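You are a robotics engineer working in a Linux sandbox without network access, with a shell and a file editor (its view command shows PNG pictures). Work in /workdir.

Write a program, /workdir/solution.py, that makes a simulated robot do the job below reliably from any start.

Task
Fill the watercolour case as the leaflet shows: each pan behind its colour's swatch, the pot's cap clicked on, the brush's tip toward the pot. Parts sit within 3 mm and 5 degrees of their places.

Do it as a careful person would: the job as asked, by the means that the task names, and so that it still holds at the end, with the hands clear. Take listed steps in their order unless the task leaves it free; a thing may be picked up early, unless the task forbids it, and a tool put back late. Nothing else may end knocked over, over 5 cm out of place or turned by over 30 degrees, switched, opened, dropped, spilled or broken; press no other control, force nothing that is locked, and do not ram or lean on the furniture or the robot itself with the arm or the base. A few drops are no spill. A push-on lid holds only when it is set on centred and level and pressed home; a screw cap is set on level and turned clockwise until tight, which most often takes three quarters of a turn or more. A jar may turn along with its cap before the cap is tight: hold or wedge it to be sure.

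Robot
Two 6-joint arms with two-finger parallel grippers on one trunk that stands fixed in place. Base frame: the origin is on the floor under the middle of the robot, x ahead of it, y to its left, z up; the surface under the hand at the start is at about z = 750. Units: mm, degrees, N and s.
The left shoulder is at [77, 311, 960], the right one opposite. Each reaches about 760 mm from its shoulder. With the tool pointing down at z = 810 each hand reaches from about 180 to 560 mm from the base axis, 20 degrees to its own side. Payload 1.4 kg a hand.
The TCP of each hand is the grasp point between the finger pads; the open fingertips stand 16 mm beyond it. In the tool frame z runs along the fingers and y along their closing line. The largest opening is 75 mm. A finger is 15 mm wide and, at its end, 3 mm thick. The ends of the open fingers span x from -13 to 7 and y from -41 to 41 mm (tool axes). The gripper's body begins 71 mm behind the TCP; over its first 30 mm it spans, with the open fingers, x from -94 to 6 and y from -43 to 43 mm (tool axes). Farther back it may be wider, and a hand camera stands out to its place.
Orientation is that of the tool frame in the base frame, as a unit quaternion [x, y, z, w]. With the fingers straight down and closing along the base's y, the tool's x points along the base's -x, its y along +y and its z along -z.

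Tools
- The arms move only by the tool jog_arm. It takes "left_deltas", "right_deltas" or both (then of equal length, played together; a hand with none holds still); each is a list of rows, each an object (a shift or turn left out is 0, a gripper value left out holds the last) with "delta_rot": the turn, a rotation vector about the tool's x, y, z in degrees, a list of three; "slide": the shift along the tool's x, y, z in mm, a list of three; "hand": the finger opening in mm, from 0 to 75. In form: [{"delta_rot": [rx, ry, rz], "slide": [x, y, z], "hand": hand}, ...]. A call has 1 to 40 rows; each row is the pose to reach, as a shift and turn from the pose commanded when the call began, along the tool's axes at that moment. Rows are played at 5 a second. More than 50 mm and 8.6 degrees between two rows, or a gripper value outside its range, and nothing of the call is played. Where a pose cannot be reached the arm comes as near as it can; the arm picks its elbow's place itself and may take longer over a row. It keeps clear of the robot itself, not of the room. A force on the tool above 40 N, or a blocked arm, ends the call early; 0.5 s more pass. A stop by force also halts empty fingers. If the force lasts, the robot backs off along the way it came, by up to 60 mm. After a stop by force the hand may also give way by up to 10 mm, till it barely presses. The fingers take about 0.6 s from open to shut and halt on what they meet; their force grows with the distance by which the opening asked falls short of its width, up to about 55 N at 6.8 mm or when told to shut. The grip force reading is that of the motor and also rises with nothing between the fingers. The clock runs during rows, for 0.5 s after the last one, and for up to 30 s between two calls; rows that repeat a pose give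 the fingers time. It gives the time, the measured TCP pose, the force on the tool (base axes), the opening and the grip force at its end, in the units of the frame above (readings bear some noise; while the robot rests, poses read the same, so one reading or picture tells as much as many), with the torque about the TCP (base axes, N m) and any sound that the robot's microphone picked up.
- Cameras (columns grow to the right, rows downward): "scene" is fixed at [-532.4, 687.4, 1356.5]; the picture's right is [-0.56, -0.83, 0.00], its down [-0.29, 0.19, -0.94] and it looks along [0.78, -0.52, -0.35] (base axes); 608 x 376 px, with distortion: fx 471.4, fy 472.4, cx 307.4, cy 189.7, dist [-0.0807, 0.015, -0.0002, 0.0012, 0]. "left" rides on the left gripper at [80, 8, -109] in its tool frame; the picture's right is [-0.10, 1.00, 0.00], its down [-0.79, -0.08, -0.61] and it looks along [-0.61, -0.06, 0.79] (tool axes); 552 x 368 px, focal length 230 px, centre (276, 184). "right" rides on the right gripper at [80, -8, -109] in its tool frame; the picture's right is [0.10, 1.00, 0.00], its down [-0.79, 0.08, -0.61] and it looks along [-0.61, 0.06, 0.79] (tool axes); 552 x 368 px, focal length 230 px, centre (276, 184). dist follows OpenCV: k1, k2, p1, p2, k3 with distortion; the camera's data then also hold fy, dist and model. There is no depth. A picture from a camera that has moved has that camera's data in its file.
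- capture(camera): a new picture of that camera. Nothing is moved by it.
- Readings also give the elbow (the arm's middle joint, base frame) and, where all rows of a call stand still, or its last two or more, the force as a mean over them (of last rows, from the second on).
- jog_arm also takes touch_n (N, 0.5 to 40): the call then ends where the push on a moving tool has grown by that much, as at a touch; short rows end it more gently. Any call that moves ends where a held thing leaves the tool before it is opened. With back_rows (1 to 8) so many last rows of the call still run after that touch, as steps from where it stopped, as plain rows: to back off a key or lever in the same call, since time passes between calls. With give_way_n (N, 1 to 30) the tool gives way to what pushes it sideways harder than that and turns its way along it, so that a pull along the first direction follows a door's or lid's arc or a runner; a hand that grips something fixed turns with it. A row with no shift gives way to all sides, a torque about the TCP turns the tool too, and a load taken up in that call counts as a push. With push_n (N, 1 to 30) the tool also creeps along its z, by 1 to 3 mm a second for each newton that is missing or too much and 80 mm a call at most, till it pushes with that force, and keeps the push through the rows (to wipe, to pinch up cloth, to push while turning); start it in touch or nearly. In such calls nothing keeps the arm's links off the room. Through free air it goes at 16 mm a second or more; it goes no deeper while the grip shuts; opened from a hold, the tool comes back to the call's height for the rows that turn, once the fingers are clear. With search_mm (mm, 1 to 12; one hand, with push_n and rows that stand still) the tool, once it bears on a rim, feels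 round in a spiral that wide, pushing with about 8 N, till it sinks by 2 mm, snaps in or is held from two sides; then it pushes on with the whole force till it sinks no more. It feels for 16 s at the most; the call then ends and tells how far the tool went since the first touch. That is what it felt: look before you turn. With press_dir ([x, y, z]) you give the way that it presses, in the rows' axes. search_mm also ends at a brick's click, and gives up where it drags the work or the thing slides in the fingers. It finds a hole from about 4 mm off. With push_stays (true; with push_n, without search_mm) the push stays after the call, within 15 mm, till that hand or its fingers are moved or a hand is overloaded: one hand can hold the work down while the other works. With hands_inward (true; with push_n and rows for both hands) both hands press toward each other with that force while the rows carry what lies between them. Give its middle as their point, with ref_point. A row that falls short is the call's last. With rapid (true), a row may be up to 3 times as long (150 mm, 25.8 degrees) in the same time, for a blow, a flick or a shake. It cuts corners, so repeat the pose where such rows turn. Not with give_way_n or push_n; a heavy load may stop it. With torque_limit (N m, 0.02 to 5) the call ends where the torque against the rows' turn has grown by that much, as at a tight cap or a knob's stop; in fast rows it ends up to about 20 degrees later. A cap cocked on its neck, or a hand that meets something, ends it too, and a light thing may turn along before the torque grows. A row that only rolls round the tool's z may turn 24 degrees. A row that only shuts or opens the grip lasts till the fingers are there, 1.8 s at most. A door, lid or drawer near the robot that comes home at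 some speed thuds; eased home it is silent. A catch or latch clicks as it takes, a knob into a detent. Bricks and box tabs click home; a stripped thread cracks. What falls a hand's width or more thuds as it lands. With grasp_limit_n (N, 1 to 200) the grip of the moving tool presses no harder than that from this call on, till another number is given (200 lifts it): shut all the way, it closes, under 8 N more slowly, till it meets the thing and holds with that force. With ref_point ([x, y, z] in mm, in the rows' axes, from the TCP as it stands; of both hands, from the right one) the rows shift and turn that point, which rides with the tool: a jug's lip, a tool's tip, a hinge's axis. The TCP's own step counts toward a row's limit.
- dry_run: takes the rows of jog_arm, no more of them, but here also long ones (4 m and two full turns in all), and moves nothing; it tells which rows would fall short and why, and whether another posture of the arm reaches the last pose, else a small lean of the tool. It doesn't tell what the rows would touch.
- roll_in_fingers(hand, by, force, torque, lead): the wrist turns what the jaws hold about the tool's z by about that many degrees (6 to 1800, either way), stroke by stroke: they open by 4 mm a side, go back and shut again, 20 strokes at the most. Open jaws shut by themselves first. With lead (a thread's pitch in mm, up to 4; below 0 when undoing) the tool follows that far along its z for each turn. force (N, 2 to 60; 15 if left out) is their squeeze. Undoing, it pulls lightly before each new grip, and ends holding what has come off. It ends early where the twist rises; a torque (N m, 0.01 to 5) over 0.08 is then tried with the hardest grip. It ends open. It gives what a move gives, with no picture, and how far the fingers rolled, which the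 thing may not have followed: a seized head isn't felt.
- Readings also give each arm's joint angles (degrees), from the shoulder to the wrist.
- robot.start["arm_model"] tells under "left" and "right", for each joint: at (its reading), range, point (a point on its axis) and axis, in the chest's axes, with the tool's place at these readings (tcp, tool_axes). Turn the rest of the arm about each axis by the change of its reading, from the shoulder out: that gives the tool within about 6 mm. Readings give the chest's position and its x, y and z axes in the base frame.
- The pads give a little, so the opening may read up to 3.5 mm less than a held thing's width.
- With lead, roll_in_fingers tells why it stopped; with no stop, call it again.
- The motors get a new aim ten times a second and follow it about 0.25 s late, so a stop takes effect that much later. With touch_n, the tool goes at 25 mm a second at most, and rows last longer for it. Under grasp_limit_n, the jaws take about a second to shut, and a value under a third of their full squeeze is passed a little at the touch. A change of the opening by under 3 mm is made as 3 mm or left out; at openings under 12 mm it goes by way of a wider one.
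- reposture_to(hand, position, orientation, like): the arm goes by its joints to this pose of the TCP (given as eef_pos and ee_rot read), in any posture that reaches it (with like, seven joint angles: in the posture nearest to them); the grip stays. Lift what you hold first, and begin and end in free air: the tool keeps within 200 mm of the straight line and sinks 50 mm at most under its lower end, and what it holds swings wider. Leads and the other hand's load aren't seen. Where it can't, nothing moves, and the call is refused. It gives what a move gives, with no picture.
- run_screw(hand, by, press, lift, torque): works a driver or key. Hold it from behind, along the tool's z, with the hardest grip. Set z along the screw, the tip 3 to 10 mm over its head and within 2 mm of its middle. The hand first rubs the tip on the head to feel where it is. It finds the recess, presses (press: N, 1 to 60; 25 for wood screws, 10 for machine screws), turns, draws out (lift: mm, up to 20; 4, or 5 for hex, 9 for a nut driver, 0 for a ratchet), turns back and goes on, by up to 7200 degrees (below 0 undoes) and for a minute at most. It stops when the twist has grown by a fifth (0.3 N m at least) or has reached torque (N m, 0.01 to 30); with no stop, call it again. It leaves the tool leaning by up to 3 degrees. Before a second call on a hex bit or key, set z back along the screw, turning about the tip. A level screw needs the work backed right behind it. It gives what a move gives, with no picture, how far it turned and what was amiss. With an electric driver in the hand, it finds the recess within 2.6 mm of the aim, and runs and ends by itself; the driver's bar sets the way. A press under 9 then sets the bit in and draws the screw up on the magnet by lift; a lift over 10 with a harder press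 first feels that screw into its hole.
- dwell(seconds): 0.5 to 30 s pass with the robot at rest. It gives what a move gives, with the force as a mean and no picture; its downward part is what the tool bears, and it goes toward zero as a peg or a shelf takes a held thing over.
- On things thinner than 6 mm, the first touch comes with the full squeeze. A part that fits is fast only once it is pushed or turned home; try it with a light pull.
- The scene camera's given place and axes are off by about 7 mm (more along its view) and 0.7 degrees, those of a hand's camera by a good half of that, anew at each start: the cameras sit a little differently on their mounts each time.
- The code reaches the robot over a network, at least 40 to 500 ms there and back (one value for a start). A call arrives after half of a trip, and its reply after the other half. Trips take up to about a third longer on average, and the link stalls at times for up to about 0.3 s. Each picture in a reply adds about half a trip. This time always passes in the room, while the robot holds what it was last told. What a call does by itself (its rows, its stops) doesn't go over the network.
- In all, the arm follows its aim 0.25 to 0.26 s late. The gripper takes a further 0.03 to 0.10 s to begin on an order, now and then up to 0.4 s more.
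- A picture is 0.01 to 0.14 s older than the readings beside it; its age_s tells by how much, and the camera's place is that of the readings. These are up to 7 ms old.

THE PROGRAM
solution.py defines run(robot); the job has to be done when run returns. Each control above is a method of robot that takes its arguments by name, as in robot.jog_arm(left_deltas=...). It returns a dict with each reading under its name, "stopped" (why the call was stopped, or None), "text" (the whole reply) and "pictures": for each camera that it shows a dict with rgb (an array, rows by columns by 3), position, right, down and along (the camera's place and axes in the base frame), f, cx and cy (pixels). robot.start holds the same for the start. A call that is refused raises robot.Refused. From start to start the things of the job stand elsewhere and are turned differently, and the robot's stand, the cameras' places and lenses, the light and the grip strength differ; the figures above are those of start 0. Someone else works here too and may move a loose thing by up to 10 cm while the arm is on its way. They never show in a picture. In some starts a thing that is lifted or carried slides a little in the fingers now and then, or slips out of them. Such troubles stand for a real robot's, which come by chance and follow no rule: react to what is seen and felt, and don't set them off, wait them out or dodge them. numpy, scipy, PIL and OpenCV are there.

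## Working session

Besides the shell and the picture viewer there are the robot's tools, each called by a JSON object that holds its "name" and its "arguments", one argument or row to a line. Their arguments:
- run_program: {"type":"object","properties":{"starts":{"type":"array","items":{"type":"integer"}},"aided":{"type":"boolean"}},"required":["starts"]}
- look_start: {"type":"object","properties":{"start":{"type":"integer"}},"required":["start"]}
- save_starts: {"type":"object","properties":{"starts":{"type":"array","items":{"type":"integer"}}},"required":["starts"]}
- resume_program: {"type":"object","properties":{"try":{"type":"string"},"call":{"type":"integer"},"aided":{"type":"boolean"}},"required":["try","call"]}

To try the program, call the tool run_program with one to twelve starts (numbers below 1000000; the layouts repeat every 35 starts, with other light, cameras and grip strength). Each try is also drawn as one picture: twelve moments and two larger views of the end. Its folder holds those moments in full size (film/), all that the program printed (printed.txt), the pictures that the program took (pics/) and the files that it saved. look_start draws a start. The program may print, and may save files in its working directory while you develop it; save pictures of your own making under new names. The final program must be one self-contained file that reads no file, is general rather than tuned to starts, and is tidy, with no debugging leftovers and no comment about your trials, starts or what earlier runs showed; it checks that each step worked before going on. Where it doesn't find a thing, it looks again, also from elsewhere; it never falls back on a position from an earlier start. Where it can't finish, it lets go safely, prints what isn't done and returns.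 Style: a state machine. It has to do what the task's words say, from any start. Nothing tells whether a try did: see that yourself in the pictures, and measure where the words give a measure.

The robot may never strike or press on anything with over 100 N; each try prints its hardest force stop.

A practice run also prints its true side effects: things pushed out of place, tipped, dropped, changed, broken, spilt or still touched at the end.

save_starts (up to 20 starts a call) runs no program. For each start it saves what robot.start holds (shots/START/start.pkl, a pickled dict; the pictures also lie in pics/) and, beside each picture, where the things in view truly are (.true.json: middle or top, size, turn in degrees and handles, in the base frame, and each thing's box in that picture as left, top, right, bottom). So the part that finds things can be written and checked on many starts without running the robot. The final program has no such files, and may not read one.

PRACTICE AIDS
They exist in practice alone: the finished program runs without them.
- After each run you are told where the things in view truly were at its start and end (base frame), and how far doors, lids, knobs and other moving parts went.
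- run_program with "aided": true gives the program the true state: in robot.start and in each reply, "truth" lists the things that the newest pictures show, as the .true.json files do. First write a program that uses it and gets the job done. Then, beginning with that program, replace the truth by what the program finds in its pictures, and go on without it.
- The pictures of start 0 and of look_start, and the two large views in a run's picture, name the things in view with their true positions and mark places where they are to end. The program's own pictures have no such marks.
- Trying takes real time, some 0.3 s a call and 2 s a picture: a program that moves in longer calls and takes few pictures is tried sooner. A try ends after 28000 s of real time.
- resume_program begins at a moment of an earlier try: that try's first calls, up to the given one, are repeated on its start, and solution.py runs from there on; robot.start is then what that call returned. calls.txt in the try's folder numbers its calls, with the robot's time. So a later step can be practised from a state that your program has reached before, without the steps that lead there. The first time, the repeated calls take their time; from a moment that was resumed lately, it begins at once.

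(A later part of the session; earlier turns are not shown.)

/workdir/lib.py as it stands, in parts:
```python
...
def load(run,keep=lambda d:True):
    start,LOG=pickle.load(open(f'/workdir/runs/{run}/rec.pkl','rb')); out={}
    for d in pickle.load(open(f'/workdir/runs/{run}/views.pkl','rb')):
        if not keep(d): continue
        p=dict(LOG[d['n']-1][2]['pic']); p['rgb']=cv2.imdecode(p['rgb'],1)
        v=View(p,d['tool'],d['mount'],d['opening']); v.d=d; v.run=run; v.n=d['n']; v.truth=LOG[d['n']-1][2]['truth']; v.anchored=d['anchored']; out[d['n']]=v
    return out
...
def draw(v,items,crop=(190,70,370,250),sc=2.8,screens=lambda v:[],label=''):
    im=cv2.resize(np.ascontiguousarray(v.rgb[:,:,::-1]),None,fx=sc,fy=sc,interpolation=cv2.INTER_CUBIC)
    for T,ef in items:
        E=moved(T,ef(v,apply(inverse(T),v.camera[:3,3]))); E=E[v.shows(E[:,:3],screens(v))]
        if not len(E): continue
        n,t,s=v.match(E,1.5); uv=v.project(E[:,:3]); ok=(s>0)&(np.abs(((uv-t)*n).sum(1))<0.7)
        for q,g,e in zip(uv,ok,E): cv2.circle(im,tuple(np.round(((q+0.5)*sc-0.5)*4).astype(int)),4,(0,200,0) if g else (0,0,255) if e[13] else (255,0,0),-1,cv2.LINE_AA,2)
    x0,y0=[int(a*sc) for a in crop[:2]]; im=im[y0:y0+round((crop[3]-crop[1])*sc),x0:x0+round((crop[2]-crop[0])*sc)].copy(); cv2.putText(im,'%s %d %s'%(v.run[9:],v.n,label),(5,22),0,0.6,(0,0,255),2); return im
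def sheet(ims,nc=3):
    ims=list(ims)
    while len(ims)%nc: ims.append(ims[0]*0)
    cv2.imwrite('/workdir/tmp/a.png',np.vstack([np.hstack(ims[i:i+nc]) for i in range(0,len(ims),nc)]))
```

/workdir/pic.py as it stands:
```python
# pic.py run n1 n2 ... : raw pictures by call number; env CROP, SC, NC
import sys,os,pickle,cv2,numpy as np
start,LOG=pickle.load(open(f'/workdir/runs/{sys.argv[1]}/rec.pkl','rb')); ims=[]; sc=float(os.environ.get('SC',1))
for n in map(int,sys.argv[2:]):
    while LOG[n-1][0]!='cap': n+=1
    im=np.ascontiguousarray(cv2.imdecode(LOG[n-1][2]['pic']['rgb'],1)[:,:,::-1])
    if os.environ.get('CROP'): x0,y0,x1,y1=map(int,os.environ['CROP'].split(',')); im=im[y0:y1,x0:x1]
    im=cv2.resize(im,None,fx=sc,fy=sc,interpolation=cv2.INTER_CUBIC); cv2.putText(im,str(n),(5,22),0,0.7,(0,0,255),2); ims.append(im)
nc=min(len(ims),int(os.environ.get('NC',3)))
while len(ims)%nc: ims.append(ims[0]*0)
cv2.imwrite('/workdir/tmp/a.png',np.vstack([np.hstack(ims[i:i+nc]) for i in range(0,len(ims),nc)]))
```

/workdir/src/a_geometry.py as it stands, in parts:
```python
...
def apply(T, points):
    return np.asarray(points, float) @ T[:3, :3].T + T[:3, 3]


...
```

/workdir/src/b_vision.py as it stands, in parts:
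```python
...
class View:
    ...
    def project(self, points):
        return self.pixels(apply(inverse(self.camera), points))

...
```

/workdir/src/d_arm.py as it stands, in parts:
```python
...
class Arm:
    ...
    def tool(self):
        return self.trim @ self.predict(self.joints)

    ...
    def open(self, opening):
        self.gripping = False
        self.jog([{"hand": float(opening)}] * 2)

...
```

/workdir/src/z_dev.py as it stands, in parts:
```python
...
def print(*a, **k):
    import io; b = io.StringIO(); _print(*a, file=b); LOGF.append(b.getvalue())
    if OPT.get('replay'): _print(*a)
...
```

```bash
cd /workdir && grep -n -v "^   #" runs/011_start27/log.txt | cut -c1-160 | head -130
```

```text
1:== SURVEY None #0 t 0
2:   mount q0.89
9:   mount q0.89
16:left err [ 2.64  1.13  0.27 -2.12  1.1   2.48  4.01 22.23  6.65] n 4 mount [-0.64  0.34 -5.48 -0.04 -0.   -0.03]
17:right err [ -2.66   0.09   0.44   0.79   0.06   2.27 -10.83  20.2   -1.76] n 4 mount [ 0.66  2.04 -2.41  0.08  0.03  0.12]
18:   yellow pan [  -0.4 -195.3   -8.6  177.1] n3 c1.81
19:   beige pan [ -81.   262.1   -8.4 -178.8] n1 c0.24
20:   orange pan [ -67.9 -335.3   -8.7    8.7] n1 c1.72
21:   red pan [-16.5 333.6  -8.5  45. ] n4 c0.33
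22:   pink pan [-80.8 195.1  -8.4 170.2] n2 c0.92
23:   purple pan [  -0.1 -261.9   -8.7    8.1] n4 c0.96
24:   blue pan [-12.  257.   -8.4  72.5] n4 c0.32
25:   teal pan [  -0.  -328.7   -8.7  178.2] n3 c0.85
26:   green pan [ -80.1 -195.4   -8.7 -177.9] n3 c0.86
27:   brown pan [  0.1 194.9  -8.8   6.1] n5 c0.54
28:   grey pan [ -80.  -261.7   -8.3  171.9] n3 c1.41
29:   black pan [-81.1 329.6  -8.7 171.2] n1 c0.53
30:   water pot [  90.6 -214.5   -8.8   31.2] n2 c0.00
31:   pot cap [  90.9 -300.    -8.9  123.1] n4 c0.00
32:   brush [102.2 257.8   9.7 -90.7] n1 c0.00
33:   things 15
34:== PLAN yellow pan right cost 1.6 pitch 12 [-1.95  0.   27.23] open 41 spare True [  0.   0. 180.] [0. 0. 0.] cpu 0.8
35:== PICK yellow pan #39 t 71.3
40:== PUT yellow pan #48 t 83.5
44:== CHECK yellow pan #57 t 98.1
46:== PLAN yellow pan left cost 5.8 pitch 34 [-7.59  0.   25.38] open 41 spare False [0. 0. 0.] [0. 0. 0.] cpu 0.2
47:== PICK yellow pan #58 t 98.1
49:== SEARCH yellow pan #63 t 112.0
52:== PLAN yellow pan left cost 5.6 pitch 34 [-7.59  0.   25.38] open 41 spare False [  0.   0. 180.] [0. 0. 0.] cpu 0.3
53:== PICK yellow pan #67 t 120.8
56:pick: the part has gone
57:== RECOVER yellow pan #71 t 127.5
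58:== SEARCH yellow pan #72 t 129.7
60:== PLAN yellow pan left cost 5.6 pitch 34 [-7.59  0.   25.38] open 41 spare False [  0.   0. 180.] [0. 0. 0.] cpu 0.3
61:== PICK yellow pan #77 t 142.9
63:== SEARCH yellow pan #82 t 157.4
66:== PLAN yellow pan left cost 5.6 pitch 34 [-7.59  0.   25.38] open 41 spare False [  0.   0. 180.] [0. 0. 0.] cpu 0.3
67:== PICK yellow pan #86 t 166.5
69:== SEARCH yellow pan #88 t 170.6
71:== PLAN beige pan left cost 0.8 pitch 6 [-0.33  0.   27.35] open 41 spare True [  0.   0. 180.] [0. 0. 0.] cpu 0.8
72:== PICK beige pan #93 t 184.1
79:== PUT beige pan #108 t 209.8
82:== CHECK beige pan #115 t 220.3
84:== PLAN beige pan right cost 4.7 pitch 34 [-7.59  0.   25.38] open 41 spare False [0. 0. 0.] [0. 0. 0.] cpu 0.4
85:== PICK beige pan #116 t 220.3
92:== PUT beige pan #131 t 248.3
93:put: out of reach
94:== RECOVER beige pan #131 t 248.3
96:== PUT beige pan #134 t 254.5
100:== CHECK beige pan #143 t 268.5
102:== PLAN beige pan right cost 4.7 pitch 34 [-7.59  0.   25.38] open 41 spare False [0. 0. 0.] [0. 0. 0.] cpu 0.4
103:== PICK beige pan #144 t 268.5
106:pick: the part has gone
107:== RECOVER beige pan #148 t 273.5
108:== SEARCH beige pan #149 t 276.0
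110:== PLAN beige pan right cost 4.7 pitch 34 [-7.59  0.   25.38] open 41 spare False [  0.   0. 180.] [0. 0. 0.] cpu 0.4
111:== PICK beige pan #153 t 288.7
116:== PUT beige pan #164 t 312.0
117:put: out of reach
118:== RECOVER beige pan #164 t 312.0
120:== PUT beige pan #167 t 318.1
124:== CHECK beige pan #176 t 332.2
126:== PLAN beige pan right cost 4.7 pitch 34 [-7.59  0.   25.38] open 41 spare False [0. 0. 0.] [0. 0. 0.] cpu 0.3
127:== PICK beige pan #177 t 332.2
134:== PUT beige pan #190 t 348.5
135:put: out of reach
136:== RECOVER beige pan #190 t 348.5
138:== PUT beige pan #193 t 354.6
145:== CHECK beige pan #208 t 374.4
147:== PLAN orange pan right cost 4.2 pitch 29 [-6.38  0.   25.99] open 41 spare False [0. 0. 0.] [0. 0. 0.] cpu 0.3
148:== PICK orange pan #209 t 374.4
154:== PUT orange pan #221 t 394.1
158:== CHECK orange pan #230 t 408.5
160:== PLAN red pan left cost 1.6 pitch 12 [-1.95  0.   27.23] open 41 spare True [0. 0. 0.] [0. 0. 0.] cpu 0.8
161:== PICK red pan #231 t 408.5
166:== PUT red pan #242 t 431.6
169:== CHECK red pan #249 t 444.1
171:== PLAN red pan right cost 5.0 pitch 29 [-6.38  0.   25.99] open 41 spare False [0. 0. 0.] [0. 0. 0.] cpu 0.3
172:== PICK red pan #250 t 444.1
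177:== PUT red pan #261 t 467.0
185:== CHECK red pan #278 t 485.9
187:== PLAN pink pan right cost 6.9 pitch 34 [-7.59  0.   25.38] open 41 spare False [  0.   0. 180.] [0. 0. 0.] cpu 0.4
188:== PICK pink pan #279 t 485.9
195:== PUT pink pan #292 t 503.4
212:== CHECK pink pan #327 t 538.5
216:no way to take the pink pan
217:== SEARCH pink pan #332 t 546.2
219:== PLAN pink pan right cost 5.1 pitch 24 [-5.12  0.   26.49] open 41 spare False [  0.   0. 180.] [0. 0. 0.] cpu 0.4
220:== PICK pink pan #334 t 550.4
225:pick: the fingers did not close on the part
226:== RECOVER pink pan #343 t 566.4
227:== PLAN pink pan right cost 5.1 pitch 24 [-5.12  0.   26.49] open 41 spare False [  0.   0. 180.] [0. 0. 0.] cpu 0.3
228:== PICK pink pan #345 t 569.4
233:pick: the fingers did not close on the part
234:== RECOVER pink pan #354 t 583.1
235:== PLAN pink pan right cost 5.2 pitch 24 [-5.12  0.   26.49] open 41 spare False [  0.   0. 180.] [0. 0. 0.] cpu 0.3
236:== PICK pink pan #356 t 586.2
241:pick: the fingers did not close on the part
242:== RECOVER pink pan #365 t 598.8
243:== PLAN pink pan right cost 5.2 pitch 24 [-5.12  0.   26.49] open 41 spare False [  0.   0. 180.] [0. 0. 0.] cpu 0.3
244:== PICK pink pan #367 t 602.0
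248:pick: the fingers did not close on the part
249:== RECOVER pink pan #374 t 613.4
250:== PLAN purple pan right cost 4.3 pitch 24 [-5.12  0.   26.49] open 41 spare False [0. 0. 0.] [0. 0. 0.] cpu 0.5
251:== PICK purple pan #376 t 616.6
253:no way to take the purple pan
254:== PLAN purple pan right cost 4.2 pitch 24 [-5.12  0.   26.49] open 41 spare False [  0.   0. 180.] [0. 0. 0.] cpu 0.3
255:== PICK purple pan #378 t 622.2
261:pick: the fingers did not close on the part
262:== RECOVER purple pan #389 t 639.6
263:== PLAN purple pan right cost 4.4 pitch 24 [-5.12  0.   26.49] open 41 spare False [  0.   0. 180.] [0. 0. 0.] cpu 0.2
264:== PICK purple pan #391 t 642.7
266:== SEARCH purple pan #393 t 645.3
269:== PLAN purple pan right cost 4.4 pitch 24 [-5.12  0.   26.49] open 41 spare False [0. 0. 0.] [0. 0. 0.] cpu 0.5
270:== PICK purple pan #397 t 654.8
275:== PUT purple pan #406 t 669.4
280:== CHECK purple pan #417 t 682.6
282:no way to take the blue pan
283:== SEARCH blue pan #418 t 682.6
285:no way to take the blue pan
286:== SEARCH blue pan #421 t 695.0
288:no way to take the blue pan
289:== PLAN teal pan right cost 3.0 pitch 18 [-3.55  0.   26.94] open 41 spare False [  0.   0. 180.] [0. 0. 0.] cpu 0.8
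290:== PICK teal pan #423 t 698.8
295:== PUT teal pan #433 t 719.6
303:== CHECK teal pan #451 t 742.0
305:== PLAN green pan right cost 3.6 pitch 18 [-3.55  0.   26.94] open 41 spare False [  0.   0. 180.] [0. 0. 0.] cpu 0.6
306:== PICK green pan #452 t 742.0
311:== PUT green pan #461 t 756.8
318:== CHECK green pan #476 t 774.8
```

```bash
cd /workdir && sed -n '35,47p;94,151p' runs/011_start0/log.txt | cut -c1-200
```

```text
== PICK yellow pan #39 t 65.3
   #41 case [-1.4 -1.1  1.   0.4  0.1  0.1] q0.94 s0.28 reloc True [  -0.8 -195.2   -8.9   -2.9] tilt 0 q1.00 freez -9.4 miss [-0.3  2.2 47.2  0.9 -0.3  0.2]
   #43 case [ 0.1 -0.3  0.7  0.  -0.1  0.2] q0.91 s0.23 reloc True [  -0.8 -195.2   -9.    -3.2] tilt 0 q1.00 freez -9.3 miss [-0.  -0.6 17.8  0.3  0.1  0. ]
   #45 case [0.2 0.4 0.1 0.1 0.  0. ] q0.87 s0.19 reloc True [  -6.4 -195.2   -6.6   -2.6] tilt 1 q0.79 freez -6.7 miss [ 3.6 -1.  -5.4 -0.7  0.7 -0.3]
   #47 case [-0.7  1.1 -0.3 -0.1  0.1  0.1] q0.89 s0.20 reloc True [   0.9 -196.    -8.9   -1. ] tilt 0 q0.75 freez -6.5 miss [-3.3 -2.2  2.2 -1.1 -0.2 -1.4]
   #49 case [ 0.4  0.2  0.3  0.1 -0.  -0. ] q0.88 s0.20 reloc True [  -1.3 -195.2   -8.6   -3. ] tilt 0 q0.88 freez -8.3 miss [ 1.   0.6  0.3  1.  -0.2  1.3]
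   #51 case [ 0.  -0.5 -0.2 -0.   0.   0. ] q0.88 s0.22 hold [0.1 0.1 0.9 0.2 0.5 1.2] q0.97 w 26.4 at [  -6.9 -309.7   -8.8   -0.1   -0.4   -2.7]
== PUT yellow pan #52 t 80.2
   #54 case [-0.4 -0.5 -2.9 -0.3  0.1  0.3] q0.91 s0.34 hold [-0.2  0.1  0.9  0.1  1.2  1.3] q0.89 w 26.4 at [-0.9  0.6 27.1  0.  -0.5  0.4]
   #56 case [-0.3  0.  -0.1 -0.1  0.1 -0.1] q0.87 s0.32 hold [-0.   0.2  0.5  0.7 -0.5  0.8] q0.88 w 26.4 at [-0.2 -0.1  8.6 -0.9  1.4  0.6]
   #58 case [-0.2 -1.1 -0.2 -0.  -0.1 -0.1] q0.90 s0.34 hold [-0.   0.2  0.9  0.4  0.7  1.3] q0.93 w 26.4 at [-0.2 -0.6 -0.8  0.5 -0.7 -0.6]
== CHECK yellow pan #61 t 92.6
   #62 case [ 0.8 -1.9 -0.2  0.1  0.1 -0.1] q0.90 s0.41 sits yellow pan True [-1.5 -0.5  0.  -0.  -0.1 -1.2] q0.83 1
== PLAN pink pan left cost 6.4 pitch 34 [-7.59  0.   25.38] open 41 spare False [  0.   0. 180.] [0. 0. 0.] cpu 0.7
== PICK pink pan #145 t 201.1
   #147 case none q0.35 s0.16 reloc True [-87.6 195.9  -7.9 130.6] tilt 0 q0.80 freez -6.0 miss [-9.9  7.1 49.8  0.2 -0.1  0.6]
   #149 case none q0.34 s0.15 reloc True [-90.  196.1  -8.9 130.5] tilt 0 q0.78 freez -9.1 miss [ 3.9 -1.8 16.6  0.4  0.2 -0.3]
   #151 case none q0.36 s0.12 reloc True [-89.4 195.4  -9.3 130.8] tilt 0 q0.75 freez -9.9 miss [ 1.2 -0.5  1.2 -0.4 -0.  -0.3]
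   #153 case none q0.28 s0.11 hold [-1.9 -0.   0.8 -0.5  0.4 -0.3] q0.89 w 26.1 at [-124.1  203.1   -9.5    0.1   -0.5  -49.3]
== PUT pink pan #154 t 215.4
   #156 case [ 0.5  0.6  0.6 -0.1  0.  -0. ] q0.92 s0.51 hold [-6.2  0.3  1.2  0.1  7.3 -0. ] q0.84 w 26.1 at [ 6.4 -0.7 31.1 -0.6 -7.3 -0.6]
put: out of reach
== RECOVER pink pan #156 t 220.5
   #159 case [-1.1  3.6 -2.2  0.  -0.1  0. ] q0.90 s0.74
== PUT pink pan #159 t 225.4
   #161 case none q0.48 s0.22 hold [  9.9  -0.2   1.9  -0.7 -11.7   0.4] q0.93 w 26.1 at [-7.8 -1.2 44.7  0.5 11.6 -0.9]
   #163 case none q0.35 s0.10 hold [ 17.5   0.   12.9  -0.4 -32.1   0.4] q0.88 w 26.1 at [-12.4  -0.4  -0.8  -0.5  20.5   0.1]
   #165 case none q0.26 s0.09 hold [ 17.5  -0.1  13.3  -0.6 -32.2   0.5] q0.82 w 26.1 at [-2.5  0.1 -0.7 -0.3  6.4  0.4]
   #167 case none q0.28 s0.08 hold [ 11.6  -0.    2.1  -0.3 -12.9   0.5] q0.89 w 26.1 at [  6.4  -0.4   8.4  -0.3 -19.4  -0.5]
   #169 case none q0.36 s0.12 hold [ 12.   -0.1   2.3  -0.5 -13.5   0.4] q0.53 w 26.1 at [ 1.7  0.2  1.9  0.4 -5.6 -0.6]
   #171 case none q0.37 s0.11 hold [ 19.3  -0.2  13.1  -1.4 -32.2   0.8] q0.95 w 26.1 at [-10.5  -0.2  -1.4   0.5  18.6   0. ]
   #173 case none q0.21 s0.08 hold [ 19.3   0.   13.3  -0.7 -32.3   0.6] q0.89 w 26.1 at [-3.  -0.3 -0.6 -0.6  6.1  0.1]
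   #175 case none q0.30 s0.08 hold [ 12.1  -0.2   2.   -0.9 -12.9   0.5] q0.89 w 26.1 at [  7.9  -0.3   7.5   0.3 -19.2   0.2]
   #177 case none q0.38 s0.13 hold [-1.1 -0.4  0.7 -0.9  0.1  0.2] q0.54 w 26.1 at [ 16.7   0.2   6.5   0.8 -19.3   0.2]
put: the part does not go in
== RECOVER pink pan #177 t 243.9
   #180 case [-1.3  0.9 -1.1  0.  -0.2 -0.1] q0.91 s0.73
== PUT pink pan #180 t 250.2
   #182 case none q0.48 s0.21 hold [ 11.1   0.1   1.6   0.  -12.    0.1] q0.62 w 26.1 at [-11.5  -0.2  46.2   0.2  12.5  -0.4]
   #184 case none q0.38 s0.10 hold [ 18.3   0.5  13.    0.8 -32.1   0.2] q0.87 w 26.1 at [-10.3  -1.6  -3.5  -1.1  19.9  -0. ]
   #186 case none q0.25 s0.09 hold [ 13.1   0.4   1.7   0.9 -13.1   0.1] q0.91 w 26.1 at [  3.8   0.8   5.9  -1.  -12.8  -0.1]
   #188 case none q0.38 s0.11 hold [ 20.2   0.4  13.    0.8 -32.1   0.3] q0.89 w 26.1 at [-9.5 -0.  -3.   0.1 18.5  0.1]
   #190 case none q0.25 s0.09 hold [ 20.2   0.3  13.3   0.5 -32.2   0.4] q0.91 w 26.1 at [-4.4 -0.6 -0.7  0.4  6.1  0.1]
   #192 case none q0.29 s0.08 hold [ 20.3   0.4  13.3   0.8 -32.3   0.3] q0.93 w 26.1 at [ 0.5  0.4  0.  -0.3  0.  -0.2]
 ! #195 t=267.8 ["left hand out of reach, approached as far as the arm can: row 1 (row 1: the arm would meet the robot's body; short by 13.0 mm and 0.0 degrees)"]
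== CHECK pink pan #195 t 267.8
   #196 case none q0.29 s0.12 reloc False [-175.3   76.5  -18.6   -3.5] tilt 0 q0.55 freez -12.7 miss [   9.1   -0.3   30.6 -122.2   -1.8 -131.5]
== SEARCH pink pan #196 t 267.8
   #198 case [-0.9  6.2 -1.8  0.1 -0.1 -0. ] q0.75 s0.45
== PLAN pink pan right cost 3.5 pitch 18 [-3.55  0.   26.94] open 41 spare False [  0.   0. 180.] [0. 0. 0.] cpu 0.5
== PICK pink pan #198 t 273.0
   #202 case none q0.51 s0.16 reloc False [-154.4   92.   -18.3  160.5] tilt 0 q0.22 freez -16.2 miss [-0.3 -1.7 46.   0.2 -0.3  0.1]
== SEARCH pink pan #202 t 285.9
   #206 case [-0.4  2.4 -1.5  0.1 -0.4 -0.1] q0.82 s0.50
== PLAN pink pan right cost 3.5 pitch 18 [-3.55  0.   26.94] open 41 spare False [  0.   0. 180.] [0. 0. 0.] cpu 0.5
== PICK pink pan #206 t 298.2
   #210 case none q0.49 s0.16 reloc True [-151.2   96.6  -16.9  159.2] tilt 6 q0.87 freez -17.6 miss [ 0.1  5.  47.3  2.3 -6.1 -0.1]
   #212 case none q0.49 s0.13 reloc True [-154.8   99.1  -18.4  160.2] tilt 0 q0.82 freez -18.3 miss [ 2.1  0.4 16.7 -2.4  6.1 -0.3]
   #214 case none q0.35 s0.06 reloc True [-154.3   98.3  -18.4  160. ] tilt 0 q0.87 freez -18.1 miss [-0.8 -0.5  0.2  0.2 -0.1  0.1]
   #216 case none q0.33 s0.06 hold [-1.4  0.1 -1.3  0.4  0.9  0.1] q0.86 w 26.4 at [-184.6  103.8  -18.1   -0.1   -1.   -19.9]
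== PUT pink pan #217 t 319.1
   #219 case [ 1.6 -0.2  1.7 -0.  -0.1 -0.1] q0.93 s0.53 hold [-1.4  0.  -1.2  0.2  0.5  0. ] q0.96 w 26.4 at [ 2.  -0.3 32.3  0.2 -0.1 -0.6]
   #221 case [ 0.4 -0.4 -0.5 -0.1  0.1  0. ] q0.92 s0.50 hold [-1.3 -0.  -1.4  0.2  0.6  0. ] q0.91 w 26.4 at [-1.1 -1.7  5.7 -0.2  0.5  0.2]
   #223 case [-0.1 -0.1  0.4  0.1  0.  -0.1] q0.91 s0.50 hold [-1.6 -0.  -1.5  0.2  1.2  0. ] q0.97 w 26.4 at [ 1.2 -0.1  9.1  0.1 -0.4  0.2]
   #225 case [-0.  -0.1  0.   0.   0.   0. ] q0.93 s0.51 hold [-1.5 -0.  -1.5  0.2  1.2  0. ] q0.96 w 26.4 at [ 1.2 -0.   9.1  0.1 -0.4  0.2]
   #227 case [-0.3 -0.1 -0.5 -0.1  0.1  0. ] q0.93 s0.51 hold [-1.6  0.  -1.6  0.2  1.4  0.1] q0.88 w 26.4 at [-0.4  0.3  7.7 -0.1 -0.4  0.3]
   #229 case [-0.1  0.7  0.6 -0.  -0.1  0.1] q0.90 s0.49 hold [-1.2 -0.  -1.4  0.2  0.6  0. ] q0.89 w 26.4 at [-0.5  0.9  3.  -0.1  0.7  0. ]
   #231 case [-0.4  0.8 -0.2  0.1 -0.   0.1] q0.92 s0.49 hold [-1.2 -0.  -1.4  0.2  0.5  0.1] q0.89 w 26.4 at [-0.5  0.6  0.4 -0.1  0.8 -0. ]
== CHECK pink pan #234 t 335.3
   #235 case [ 0.5 -1.3 -0.6  0.1 -0.1 -0.3] q0.96 s0.57 sits pink pan False [-13.9  -1.9  12.4   0.6   5.    0.9] q0.93 1
   #237 case [-1.3  0.   0.2 -0.2 -0.2 -0. ] q0.87 s0.58 sits pink pan True [-1.  -0.  -0.1  0.  -0.2  0.3] q1.00 2
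```

```bash
cd /workdir && sed -n '273,357p' runs/011_start0/log.txt | cut -c1-200
```

```text
== PLAN pot cap right cost 4.1 pitch 18 [-3.55  0.   19.13] open 57 spare False [  0.   0. -15.] [  0.   0. -15.] cpu 7.2
== PICK pot cap #450 t 624.9
   #452 case none q0.96 s0.03 reloc True [  85.9 -301.6   -8.7    9.8] tilt 0 q0.94 freez -10.6 miss [ 4.8  2.  46.6 -0.1  0.7 -0.5]
   #454 case none q0.88 s0.01 reloc True [  85.6 -301.5   -8.7    9.8] tilt 0 q0.90 freez -10.7 miss [-2.6 -0.7 17.6 -0.2 -0.1  0. ]
   #456 case none q0.00 s0.00 reloc True [  84.9 -301.2   -8.8    9.8] tilt 0 q0.83 freez -10.9 miss [ 2.2 -1.3 -1.  -0.1  0.1  0. ]
   #458 case none q0.00 s0.00 reloc True [  86.1 -302.6   -8.8    9.8] tilt 0 q0.85 freez -10.1 miss [-2.4 -1.6 -1.1  0.1 -0.5 -0.1]
   #460 case none q0.00 s0.00 reloc True [  85.8 -303.4   -8.7    9.8] tilt 0 q0.89 freez -10.2 miss [-0.1 -0.9  0.7  0.1 -0.2  0.2]
   #462 case none q0.00 s0.00 hold [-0.3  0.1  2.8  0.4 -0.8  0.3] q0.77 w 41.8 at [  72.3 -197.5  -45.8   -0.2    0.7    9.5]
== PUT pot cap #463 t 645.9
   #465 case [-0.7  1.9  1.7  0.3 -0.2  0.3] q0.90 s0.34 hold [-0.4  0.1  3.   0.4 -0.7  0.3] q0.90 w 41.8 at [-1.   2.  21.9  0.3  0.   0.3]
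   #467 case [-0.1  0.  -0.2  0.   0.1  0.1] q0.90 s0.34 hold [-0.3  0.1  3.   0.4 -0.7  0.3] q0.92 w 41.8 at [-1.1  0.7 12.5  0.  -0.2  0. ]
   #469 case [ 0.3  0.4  0.1 -0.1 -0.  -0.1] q0.91 s0.34 hold [-0.1  0.1  3.   0.5 -0.2  0.3] q0.90 w 41.8 at [-0.4  0.3 13.  -0.  -0.7 -0. ]
   #471 case [ 0.2  0.1  0.9  0.1 -0.1  0. ] q0.92 s0.33 hold [  0.    0.1   3.1   1.1 -10.    0.2] q0.84 w 41.8 at [0.2 0.1 4.5 1.1 9.8 0.1]
   #473 case [ 0.1 -0.4  0.2  0.1  0.   0. ] q0.90 s0.32 hold [  0.4   0.2   3.2   1.6 -18.   -0. ] q0.87 w 41.8 at [ 0.4 -0.4  4.1  2.2 10.5  0.4]
   #475 case [-0.3 -0.6 -2.1 -0.   0.3  0.1] q0.93 s0.29 hold [  0.6   0.2   3.2   1.8 -20.9  -0.1] q0.92 w 41.8 at [-1.2 -0.5  5.4  0.7  3.9 -0.2]
   #477 case [ 0.4 -1.6 -0.1 -0.   0.1 -0.2] q0.92 s0.29 hold [  0.4   0.2   3.4   1.9 -20.5  -0.1] q0.92 w 41.8 at [-0.3 -1.9  8.9  0.5  0.7 -0.3]
   #479 case [-0.  -0.2 -0.1  0.  -0.   0.1] q0.90 s0.27 hold [  0.6   0.2   3.2   1.8 -20.6  -0. ] q0.89 w 41.8 at [-0.5 -0.8 11.6  0.7  0.8 -0.3]
   #481 case [ 0.3 -0.2 -0.   0.   0.  -0.1] q0.90 s0.28 hold [  0.6   0.2   3.2   1.7 -20.8  -0. ] q0.90 w 41.8 at [-0.2  0.4 13.3  0.7  0.9 -0.2]
put: the part does not show between the fingers
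== RECOVER pot cap #483 t 663.1
   #486 case [-1.3 -0.8 -0.1  0.  -0.2 -0.1] q0.95 s0.80
== PUT pot cap #486 t 668.4
put: the case is not where it was
== RECOVER pot cap #488 t 673.7
   #491 case [-1.7  0.4 -0.5 -0.1 -0.   0. ] q0.95 s0.80
== PUT pot cap #491 t 680.6
   #493 case none q0.62 s0.20 hold [ 7.3  0.6 -0.6  0.  -1.1 -0. ] q0.27 w 41.8 at [-7.6  0.1 46.2 -0.2  1.3 -0.1]
   #495 case none q0.35 s0.06 hold [  7.5   1.5 -10.9   1.3 -12.8  -0.8] q0.32 w 41.8 at [ 3.3 -0.2 15.1 -0.6 11.4  0.7]
   #497 case none q0.41 s0.05 hold [  2.1   0.2  -0.5   0.9 -12.4  -0.8] q0.83 w 41.8 at [12.8  3.5  1.6  0.3  1.   0.1]
   #499 case none q0.39 s0.07 hold [  2.    0.1  -0.4   1.  -13.3  -0.8] q0.31 w 41.8 at [ 2.1  3.3  2.2  0.4  0.3 -0. ]
   #501 case none q0.40 s0.07 hold [  2.    0.1  -0.3   1.2 -13.5  -0.8] q0.30 w 41.8 at [ 1.   2.4  2.4  0.8  0.2 -0. ]
 ! #502 t=694.4 ["right hand out of reach, approached as far as the arm can: row 1 (row 1: the arm can't take that pose from this posture; short by 0.0 mm and 4.0 degrees)"]
 ! #504 t=697.5 ["right hand out of reach, approached as far as the arm can: row 1 (row 1: the arm would meet the robot's body; short by 10.0 mm and 0.0 degrees)"]
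== CHECK pot cap #504 t 697.5
   #505 case none q0.34 s0.06 reloc True [-173.3   74.7  -15.3   -3.3] tilt 1 q0.97 freez -15.5 miss [-5.1  6.8 12.5 11.6 13.8  9.1]
== PLAN pot cap right cost 2.2 pitch 12 [-1.95  0.   18.93] open 57 spare False [  0.   0. -15.] [ 0.  0. 15.] cpu 7.4
== PICK pot cap #505 t 697.5
 ! #506 t=706.5 ["right hand out of reach, approached as far as the arm can: row 1 (row 1: the arm would meet the robot's body; short by 13.0 mm and 0.0 degrees)"]
   #507 case none q0.34 s0.06 reloc True [-173.    74.   -15.1   -3.3] tilt 1 q0.95 freez -15.1 miss [-10.2   4.8  18.6  11.1  40.2  11. ]
   #509 case none q0.44 s0.05 reloc True [-172.    74.3  -18.4   -3.3] tilt 0 q0.94 freez -16.9 miss [ 1.2  0.6 20.1 -0.  -1.   0.1]
   #511 case none q0.71 s0.03 reloc True [-172.    74.3  -18.5   -3.3] tilt 0 q0.79 freez -17.0 miss [-1.2 -0.1  1.9  0.2 -0.  -0. ]
   #513 case none q0.67 s0.03 reloc True [-171.8   73.5  -18.    -3.3] tilt 0 q0.89 freez -17.3 miss [-0.9 -0.3 -0.1  0.2 -0.  -0.2]
   #515 case none q0.79 s0.03 hold [ 0.2 -0.1 -0.6  0.2  0.1 -0.1] q0.78 w 42.0 at [-207.1  164.2  -53.5    0.1   -0.1  -33.6]
== PUT pot cap #516 t 717.1
   #518 case [-0.1 -0.3  1.6  0.1 -0.3 -0.2] q0.84 s0.58 hold [ 0.4 -0.1 -0.8  0.2  0.1 -0.1] q0.86 w 42.0 at [ 0.3 -0.9 24.  -0.2 -0.5 -0.4]
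   #520 case [ 0.4  0.2 -0.  -0.1 -0.1 -0. ] q0.83 s0.57 hold [ 0.3 -0.  -0.7  0.1  0.1 -0.1] q0.81 w 42.0 at [-0.8  0.5 12.7  0.1  0.2 -0.1]
   #522 case [-0.  0.  0. -0. -0. -0.] q0.83 s0.57 hold [ 0.4 -0.  -0.9  0.2  1.2 -0.1] q0.68 w 42.0 at [-0.9  0.5 12.9  0.4 -0.9 -0.1]
   #524 case [-0.5  0.7  0.1  0.1  0.1  0.1] q0.82 s0.53 hold [ 0.4 -0.1 -0.8  0.2  0.1 -0.1] q0.81 w 42.0 at [ 0.3  0.9 13.5  0.  -0.   0. ]
   #526 case [-0.  0. -0.  0.  0.  0.] q0.83 s0.56 hold [ 0.4 -0.1 -0.7  0.1  0.1 -0.1] q0.83 w 42.0 at [ 0.4  0.9 13.5  0.   0.   0. ]
   #528 case [ 0.   0.6 -0.5  0.  -0.1  0.1] q0.82 s0.56 hold [ 1.   0.  -1.3  0.1 -0.7 -0.1] q0.82 w 42.0 at [-0.4  0.5 13.7 -0.1  0.8  0.2]
   #530 case [ 0.2 -0.1  0.1  0.   0.1  0. ] q0.79 s0.49 hold [ 0.2  0.  -0.6  0.2  0.  -0.1] q0.83 w 42.0 at [ 0.3  0.1  0.5 -0.  -0.4  0.1]
== CHECK pot cap #533 t 735.6
== PRESS pot cap #534 t 735.6
   #535 case none q0.56 s0.42
   #535 case none q0.56 s0.42 reloc True [  26.3 -101.7   37.8    0.5] tilt 1 q0.87 freez 37.8 miss [ 3.2  0.4 34.2  6.   0.4 29.3]
   #537 case [-0.7  1.2  0.5 -0.  -0.1  0.1] q0.86 s0.58
   #539 case [-0.5 -0.3 -1.1 -0.1  0.1 -0.1] q0.84 s0.57
 ! #541 t=747.8 ['heard: snap']
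   #544 case none q0.56 s0.41
   #544 case none q0.56 s0.41 sits pot cap True [-0.4  0.6 -0.   0.   0.   0. ] q0.81 1
== PLAN brush left cost 1.4 pitch 4 [-9.78  0.   11.55] open 24 spare False [16.  0.  0.] [40.  0.  0.] cpu 12.3
== PICK brush #544 t 750.9
   #547 case none q0.62 s0.04 reloc True [ 99.9 262.4   9.4 -90.2] tilt 0 q0.99 freez 8.4 miss [ 5.5 -2.6 46.9  0.3  0.2  0.1]
   #549 case none q0.69 s0.02 reloc True [100.3 262.1   9.4 -90.2] tilt 0 q0.96 freez 8.7 miss [ 0.9  0.1 16.1 -0.1  0.2 -0.3]
   #551 case none q0.67 s0.02 reloc True [ 99.8 264.1   9.3 -90. ] tilt 0 q0.80 freez 7.4 miss [ 1.3 -0.8  1.  -0.1  0.2 -0.2]
   #553 case none q0.72 s0.03 hold [ 0.9 -0.   1.  -0.2  0.  -0.1] q0.88 w 8.7 at [ 14.4 273.8  -8.3  -1.5  24.   -0.3]
== PUT brush #554 t 781.2
   #556 case [-0.4 -0.8 -0.3 -0.6 -0.2 -0.3] q0.70 s0.28 hold [ 1.  -0.1  1.  -0.2  0.  -0.1] q0.91 w 8.7 at [-1.3 -2.4 21.1 -0.5 -0.2 -0.4]
   #558 case [-0.3 -0.6  0.7 -0.1 -0.3 -0.1] q0.70 s0.24 hold [ 1.  -0.   1.  -0.2  0.  -0.1] q0.88 w 8.7 at [ 0.6 -0.1 12.9 -0.3 -0.6 -0. ]
   #560 case [ 0.4  0.6  0.6 -0.1 -0.1  0.2] q0.69 s0.21 hold [ 0.3 -0.   0.2 -0.2  0.9 -0.2] q0.80 w 8.7 at [ 1.7 -0.8  6.4 -1.  -0.9  0.2]
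   #562 case [-0.3 -0.4  1.   0.  -0.1  0.1] q0.69 s0.21 hold [ 0.2  0.   3.2 -0.2  4.2 -0.5] q0.93 w 8.7 at [ 3.8 -0.8  4.  -3.4 -1.6 -1.3]
   #564 case [-1.   4.7 -2.4  0.   0.   0.1] q0.70 s0.24 hold [-0.8  0.1  3.3 -0.2  4.5 -0.4] q0.87 w 8.7 at [-1.1  2.3  5.  -0.9  0.7 -0.7]
put: the case is not where it was
== RECOVER brush #566 t 793.6
   #569 case [-1.2 -0.5 -0.7  0.2  0.  -0.1] q0.92 s0.65
== PUT brush #569 t 800.4
   #571 case [ 1.   1.2 -0.1 -0.  -0.4 -0.1] q0.74 s0.26 hold [-0.2 -0.   0.2  0.  -0.1  0.1] q0.97 w 8.7 at [ 1.4 -0.4 22.  -0.5 -0.4  0.2]
   #573 case [ 0.2 -0.1 -0.1 -0.4  0.2 -0. ] q0.72 s0.22 hold [-0.2  0.   0.2  0.  -0.   0.2] q0.88 w 8.7 at [ 0.5  0.9 11.6 -0.5  0.1  0.1]
   #575 case [ 0.4  0.2 -0.3 -0.2 -0.  -0.1] q0.73 s0.22 hold [-0.2  0.1  0.2  0.  -0.   0.3] q0.85 w 8.7 at [ 1.  -0.3 11.5 -0.6  0.  -0. ]
   #577 case [-0.3  0.1  0.5  0.3  0.1 -0.2] q0.72 s0.21 hold [-0.2  0.1  0.1  0.  -0.   0.3] q0.87 w 8.7 at [ 0.7 -0.3 12.  -0.4  0.2 -0.2]
   #579 case [ 0.4 -0.   0.1 -0.2  0.1  0.1] q0.73 s0.19 hold [-0.1 -0.   0.1  0.  -0.1  0.2] q0.87 w 8.7 at [-0.3  0.7  1.2 -0.   0.6 -0.2]
== CHECK brush #582 t 816.2
   #583 case [-0.6 -0.3 -1.7  0.1  0.1  0.1] q0.75 s0.30 sits brush True [-0.6  0.   0.  -0.  -0.2  0.1] q0.89 1
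== REVIEW brush #583 t 816.2
== FINISH brush #583 t 816.2
```

```bash
cd /workdir && python - <<'E'
import pickle
start,LOG=pickle.load(open('/workdir/runs/011_start0/rec.pkl','rb'))
for n in (153,156,161,163,165,167):
    t=LOG[n-1][2]['truth']
    if n==153: print([x.get('name') for x in t])
    print(n,[x for x in t if 'pink' in str(x.get('name'))])
for n in (460,462,465,469,471,473,481,483):
    t=LOG[n-1][2]['truth']
    print(n,[{k:v for k,v in x.items() if k!='box'} for x in t if 'pot' in str(x.get('name'))])
E
CROP=130,40,430,300 SC=1.6 NC=3 python pic.py 011_start0 151 153 156 161 163 167
```

```text
['yellow paint pan', 'beige paint pan', 'orange paint pan', 'red paint pan', 'pink paint pan', 'purple paint pan', 'blue paint pan', 'teal paint pan', 'green paint pan', 'brown paint pan', 'grey paint pan', 'black paint pan', 'water pot', 'mop brush', 'pot cap', 'watercolour case']
153 [{'name': 'pink paint pan', 'centre': [422.0, 150.0, 770.0], 'size': [27.0, 40.0, 18.0], 'yaw': 41.0, 'tilt': 0, 'foot_top_z': [760.0, 779.0]}]
156 [{'name': 'pink paint pan', 'centre': [544.0, -66.0, 809.0], 'size': [27.0, 40.0, 18.0], 'yaw': 90.0, 'tilt': 0, 'foot_top_z': [800.0, 818.0]}]
161 [{'name': 'pink paint pan', 'centre': [339.0, 36.0, 803.0], 'size': [27.0, 40.0, 18.0], 'yaw': 87.0, 'tilt': 7, 'foot_top_z': [792.0, 815.0]}]
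163 [{'name': 'pink paint pan', 'centre': [344.0, 39.0, 765.0], 'size': [27.0, 40.0, 18.0], 'yaw': 88.0, 'tilt': 4, 'foot_top_z': [754.0, 775.0]}]
165 [{'name': 'pink paint pan', 'centre': [350.0, 40.0, 769.0], 'size': [27.0, 40.0, 18.0], 'yaw': 88.0, 'tilt': 19, 'foot_top_z': [754.0, 784.0]}]
167 [{'name': 'pink paint pan', 'centre': [351.0, 40.0, 773.0], 'size': [27.0, 40.0, 18.0], 'yaw': 87.0, 'tilt': 25, 'foot_top_z': [757.0, 790.0]}]
460 [{'name': 'water pot', 'centre': [546.0, -151.0, 790.0], 'size': [40.0, 40.0, 43.0], 'yaw': -65.0, 'tilt': 0, 'foot_top_z': [768.0, 811.0]}, {'name': 'pot cap', 'centre': [610.0, -350.0, 767.0], 'size': [43.0, 43.0, 14.0], 'yaw': -90.0, 'tilt': 0, 'foot_top_z': [761.0, 774.0]}]
462 [{'name': 'water pot', 'centre': [546.0, -151.0, 790.0], 'size': [40.0, 40.0, 43.0], 'yaw': -65.0, 'tilt': 0, 'foot_top_z': [768.0, 811.0]}, {'name': 'pot cap', 'centre': [610.0, -349.0, 767.0], 'size': [43.0, 43.0, 14.0], 'yaw': -90.0, 'tilt': 0, 'foot_top_z': [760.0, 774.0]}]
465 [{'name': 'water pot', 'centre': [546.0, -151.0, 790.0], 'size': [40.0, 40.0, 43.0], 'yaw': -65.0, 'tilt': 0, 'foot_top_z': [768.0, 811.0]}, {'name': 'pot cap', 'centre': [546.0, -149.0, 833.0], 'size': [43.0, 43.0, 14.0], 'yaw': -99.0, 'tilt': 0, 'foot_top_z': [826.0, 839.0]}]
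469 [{'name': 'water pot', 'centre': [546.0, -151.0, 790.0], 'size': [40.0, 40.0, 43.0], 'yaw': -65.0, 'tilt': 0, 'foot_top_z': [768.0, 811.0]}, {'name': 'pot cap', 'centre': [547.0, -151.0, 824.0], 'size': [43.0, 43.0, 14.0], 'yaw': -100.0, 'tilt': 0, 'foot_top_z': [817.0, 831.0]}]
471 [{'name': 'water pot', 'centre': [546.0, -151.0, 790.0], 'size': [40.0, 40.0, 43.0], 'yaw': -65.0, 'tilt': 0, 'foot_top_z': [768.0, 811.0]}, {'name': 'pot cap', 'centre': [548.0, -151.0, 815.0], 'size': [43.0, 43.0, 14.0], 'yaw': -99.0, 'tilt': 9, 'foot_top_z': [805.0, 826.0]}]
473 [{'name': 'water pot', 'centre': [547.0, -151.0, 790.0], 'size': [40.0, 40.0, 43.0], 'yaw': -65.0, 'tilt': 0, 'foot_top_z': [768.0, 812.0]}, {'name': 'pot cap', 'centre': [548.0, -152.0, 815.0], 'size': [43.0, 43.0, 14.0], 'yaw': -99.0, 'tilt': 10, 'foot_top_z': [804.0, 826.0]}]
481 [{'name': 'water pot', 'centre': [546.0, -151.0, 790.0], 'size': [40.0, 40.0, 43.0], 'yaw': -65.0, 'tilt': 0, 'foot_top_z': [768.0, 811.0]}, {'name': 'pot cap', 'centre': [546.0, -151.0, 825.0], 'size': [43.0, 43.0, 14.0], 'yaw': -99.0, 'tilt': 0, 'foot_top_z': [818.0, 831.0]}]
483 [{'name': 'water pot', 'centre': [546.0, -151.0, 790.0], 'size': [40.0, 40.0, 43.0], 'yaw': -65.0, 'tilt': 0, 'foot_top_z': [768.0, 811.0]}, {'name': 'pot cap', 'centre': [548.0, -151.0, 817.0], 'size': [43.0, 43.0, 14.0], 'yaw': -98.0, 'tilt': 5, 'foot_top_z': [808.0, 825.0]}]
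```

View /workdir/tmp/a.png

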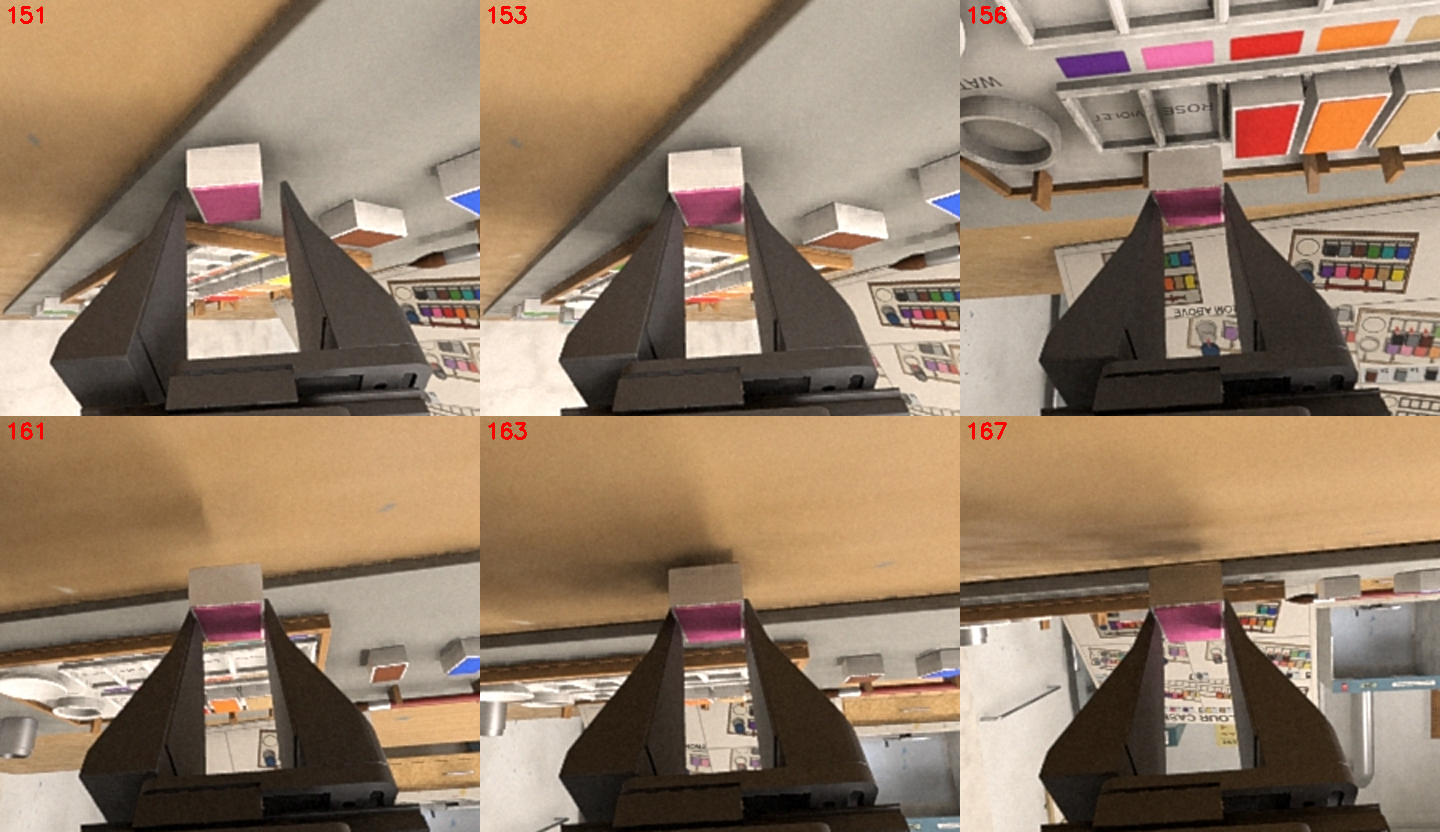

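```bash
cd /workdir && python - <<'E'
import pickle
for run in ('011_start0','011_start27'):
  start,LOG=pickle.load(open(f'/workdir/runs/{run}/rec.pkl','rb'))
  last=None
  for n,l in enumerate(LOG,1):
    if l[0]=='cap':
        c=[x for x in l[2]['truth'] if 'case' in x['name']]
        if c and (c[0].get('centre'),c[0].get('yaw'))!=last: print(run,n,c[0] if last is None else (c[0].get('centre'),c[0].get('yaw'))); last=(c[0].get('centre'),c[0].get('yaw'))
E
```

```text
011_start0 4 {'name': 'watercolour case', 'centre': [520.0, -50.0, 775.0], 'size': [280.0, 184.0, 30.0], 'yaw': -90.0, 'tilt': 0, 'foot_top_z': [760.0, 790.0]}
011_start27 4 {'name': 'watercolour case', 'centre': [570.0, -100.0, 775.0], 'size': [280.0, 184.0, 30.0], 'yaw': -90.0, 'tilt': 0, 'foot_top_z': [760.0, 790.0]}
011_start27 670 ([538.0, -120.0, 775.0], -98.0)
```

```bash
cd /workdir && sed -n '/RECOVER\|case shifted\|!/p' runs/011_start27/log.txt | cut -c1-250 | tail -32; cat > tmp/w1.py <<'E'
exec(open('/workdir/lib.py').read())
V=load('011_start0',lambda d:d['n'] in (43,45,49,54,151,156,73+2,106))
ims=[]
for n,v in V.items():
    T=v.tool@v.d['hold'] if v.d['hold'] is not None else v.d['thing']
    c=v.project(apply(T,Z*12)).round().astype(int)
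    ims.append(draw(v,[],(c[0]-36,c[1]-36,c[0]+36,c[1]+36),5))
sheet(ims,4)
E
python tmp/w1.py
```

```text
== RECOVER yellow pan #71 t 127.5
== RECOVER beige pan #131 t 248.3
== RECOVER beige pan #148 t 273.5
== RECOVER beige pan #164 t 312.0
== RECOVER beige pan #190 t 348.5
== RECOVER pink pan #343 t 566.4
== RECOVER pink pan #354 t 583.1
== RECOVER pink pan #365 t 598.8
== RECOVER pink pan #374 t 613.4
== RECOVER purple pan #389 t 639.6
== RECOVER brown pan #487 t 786.0
 ! #573 t=920.1 ['stopped in row 6 (left hand): the held thing left the tool; the commanded pose is now the measured one']
== RECOVER black pan #573 t 920.1
== RECOVER black pan #594 t 959.5
== RECOVER black pan #605 t 976.7
 ! case shifted [-34.12 -18.33   0.     0.     0.    -7.56]
 ! #691 t=1146.3 ['stopped in row 3 (right hand): the force on the tool passed its limit at 41 N (the readings are from after the stop); the commanded pose is now the measured one']
== RECOVER pot cap #691 t 1146.3
== RECOVER brush #707 t 1192.0
== RECOVER brush #712 t 1204.3
 ! #718 t=1219.5 ["stopped in row 3 (left hand): the force on the tool changed by as much as was asked; the commanded pose now lies on the row's line, as far along as the tool got"]
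== RECOVER brush #736 t 1249.1
== RECOVER brush #741 t 1261.5
 ! #747 t=1276.7 ["stopped in row 3 (left hand): the force on the tool changed by as much as was asked; the commanded pose now lies on the row's line, as far along as the tool got"]
== RECOVER brush #761 t 1301.0
== RECOVER brush #766 t 1313.6
 ! #772 t=1328.7 ["stopped in row 3 (left hand): the force on the tool changed by as much as was asked; the commanded pose now lies on the row's line, as far along as the tool got"]
```

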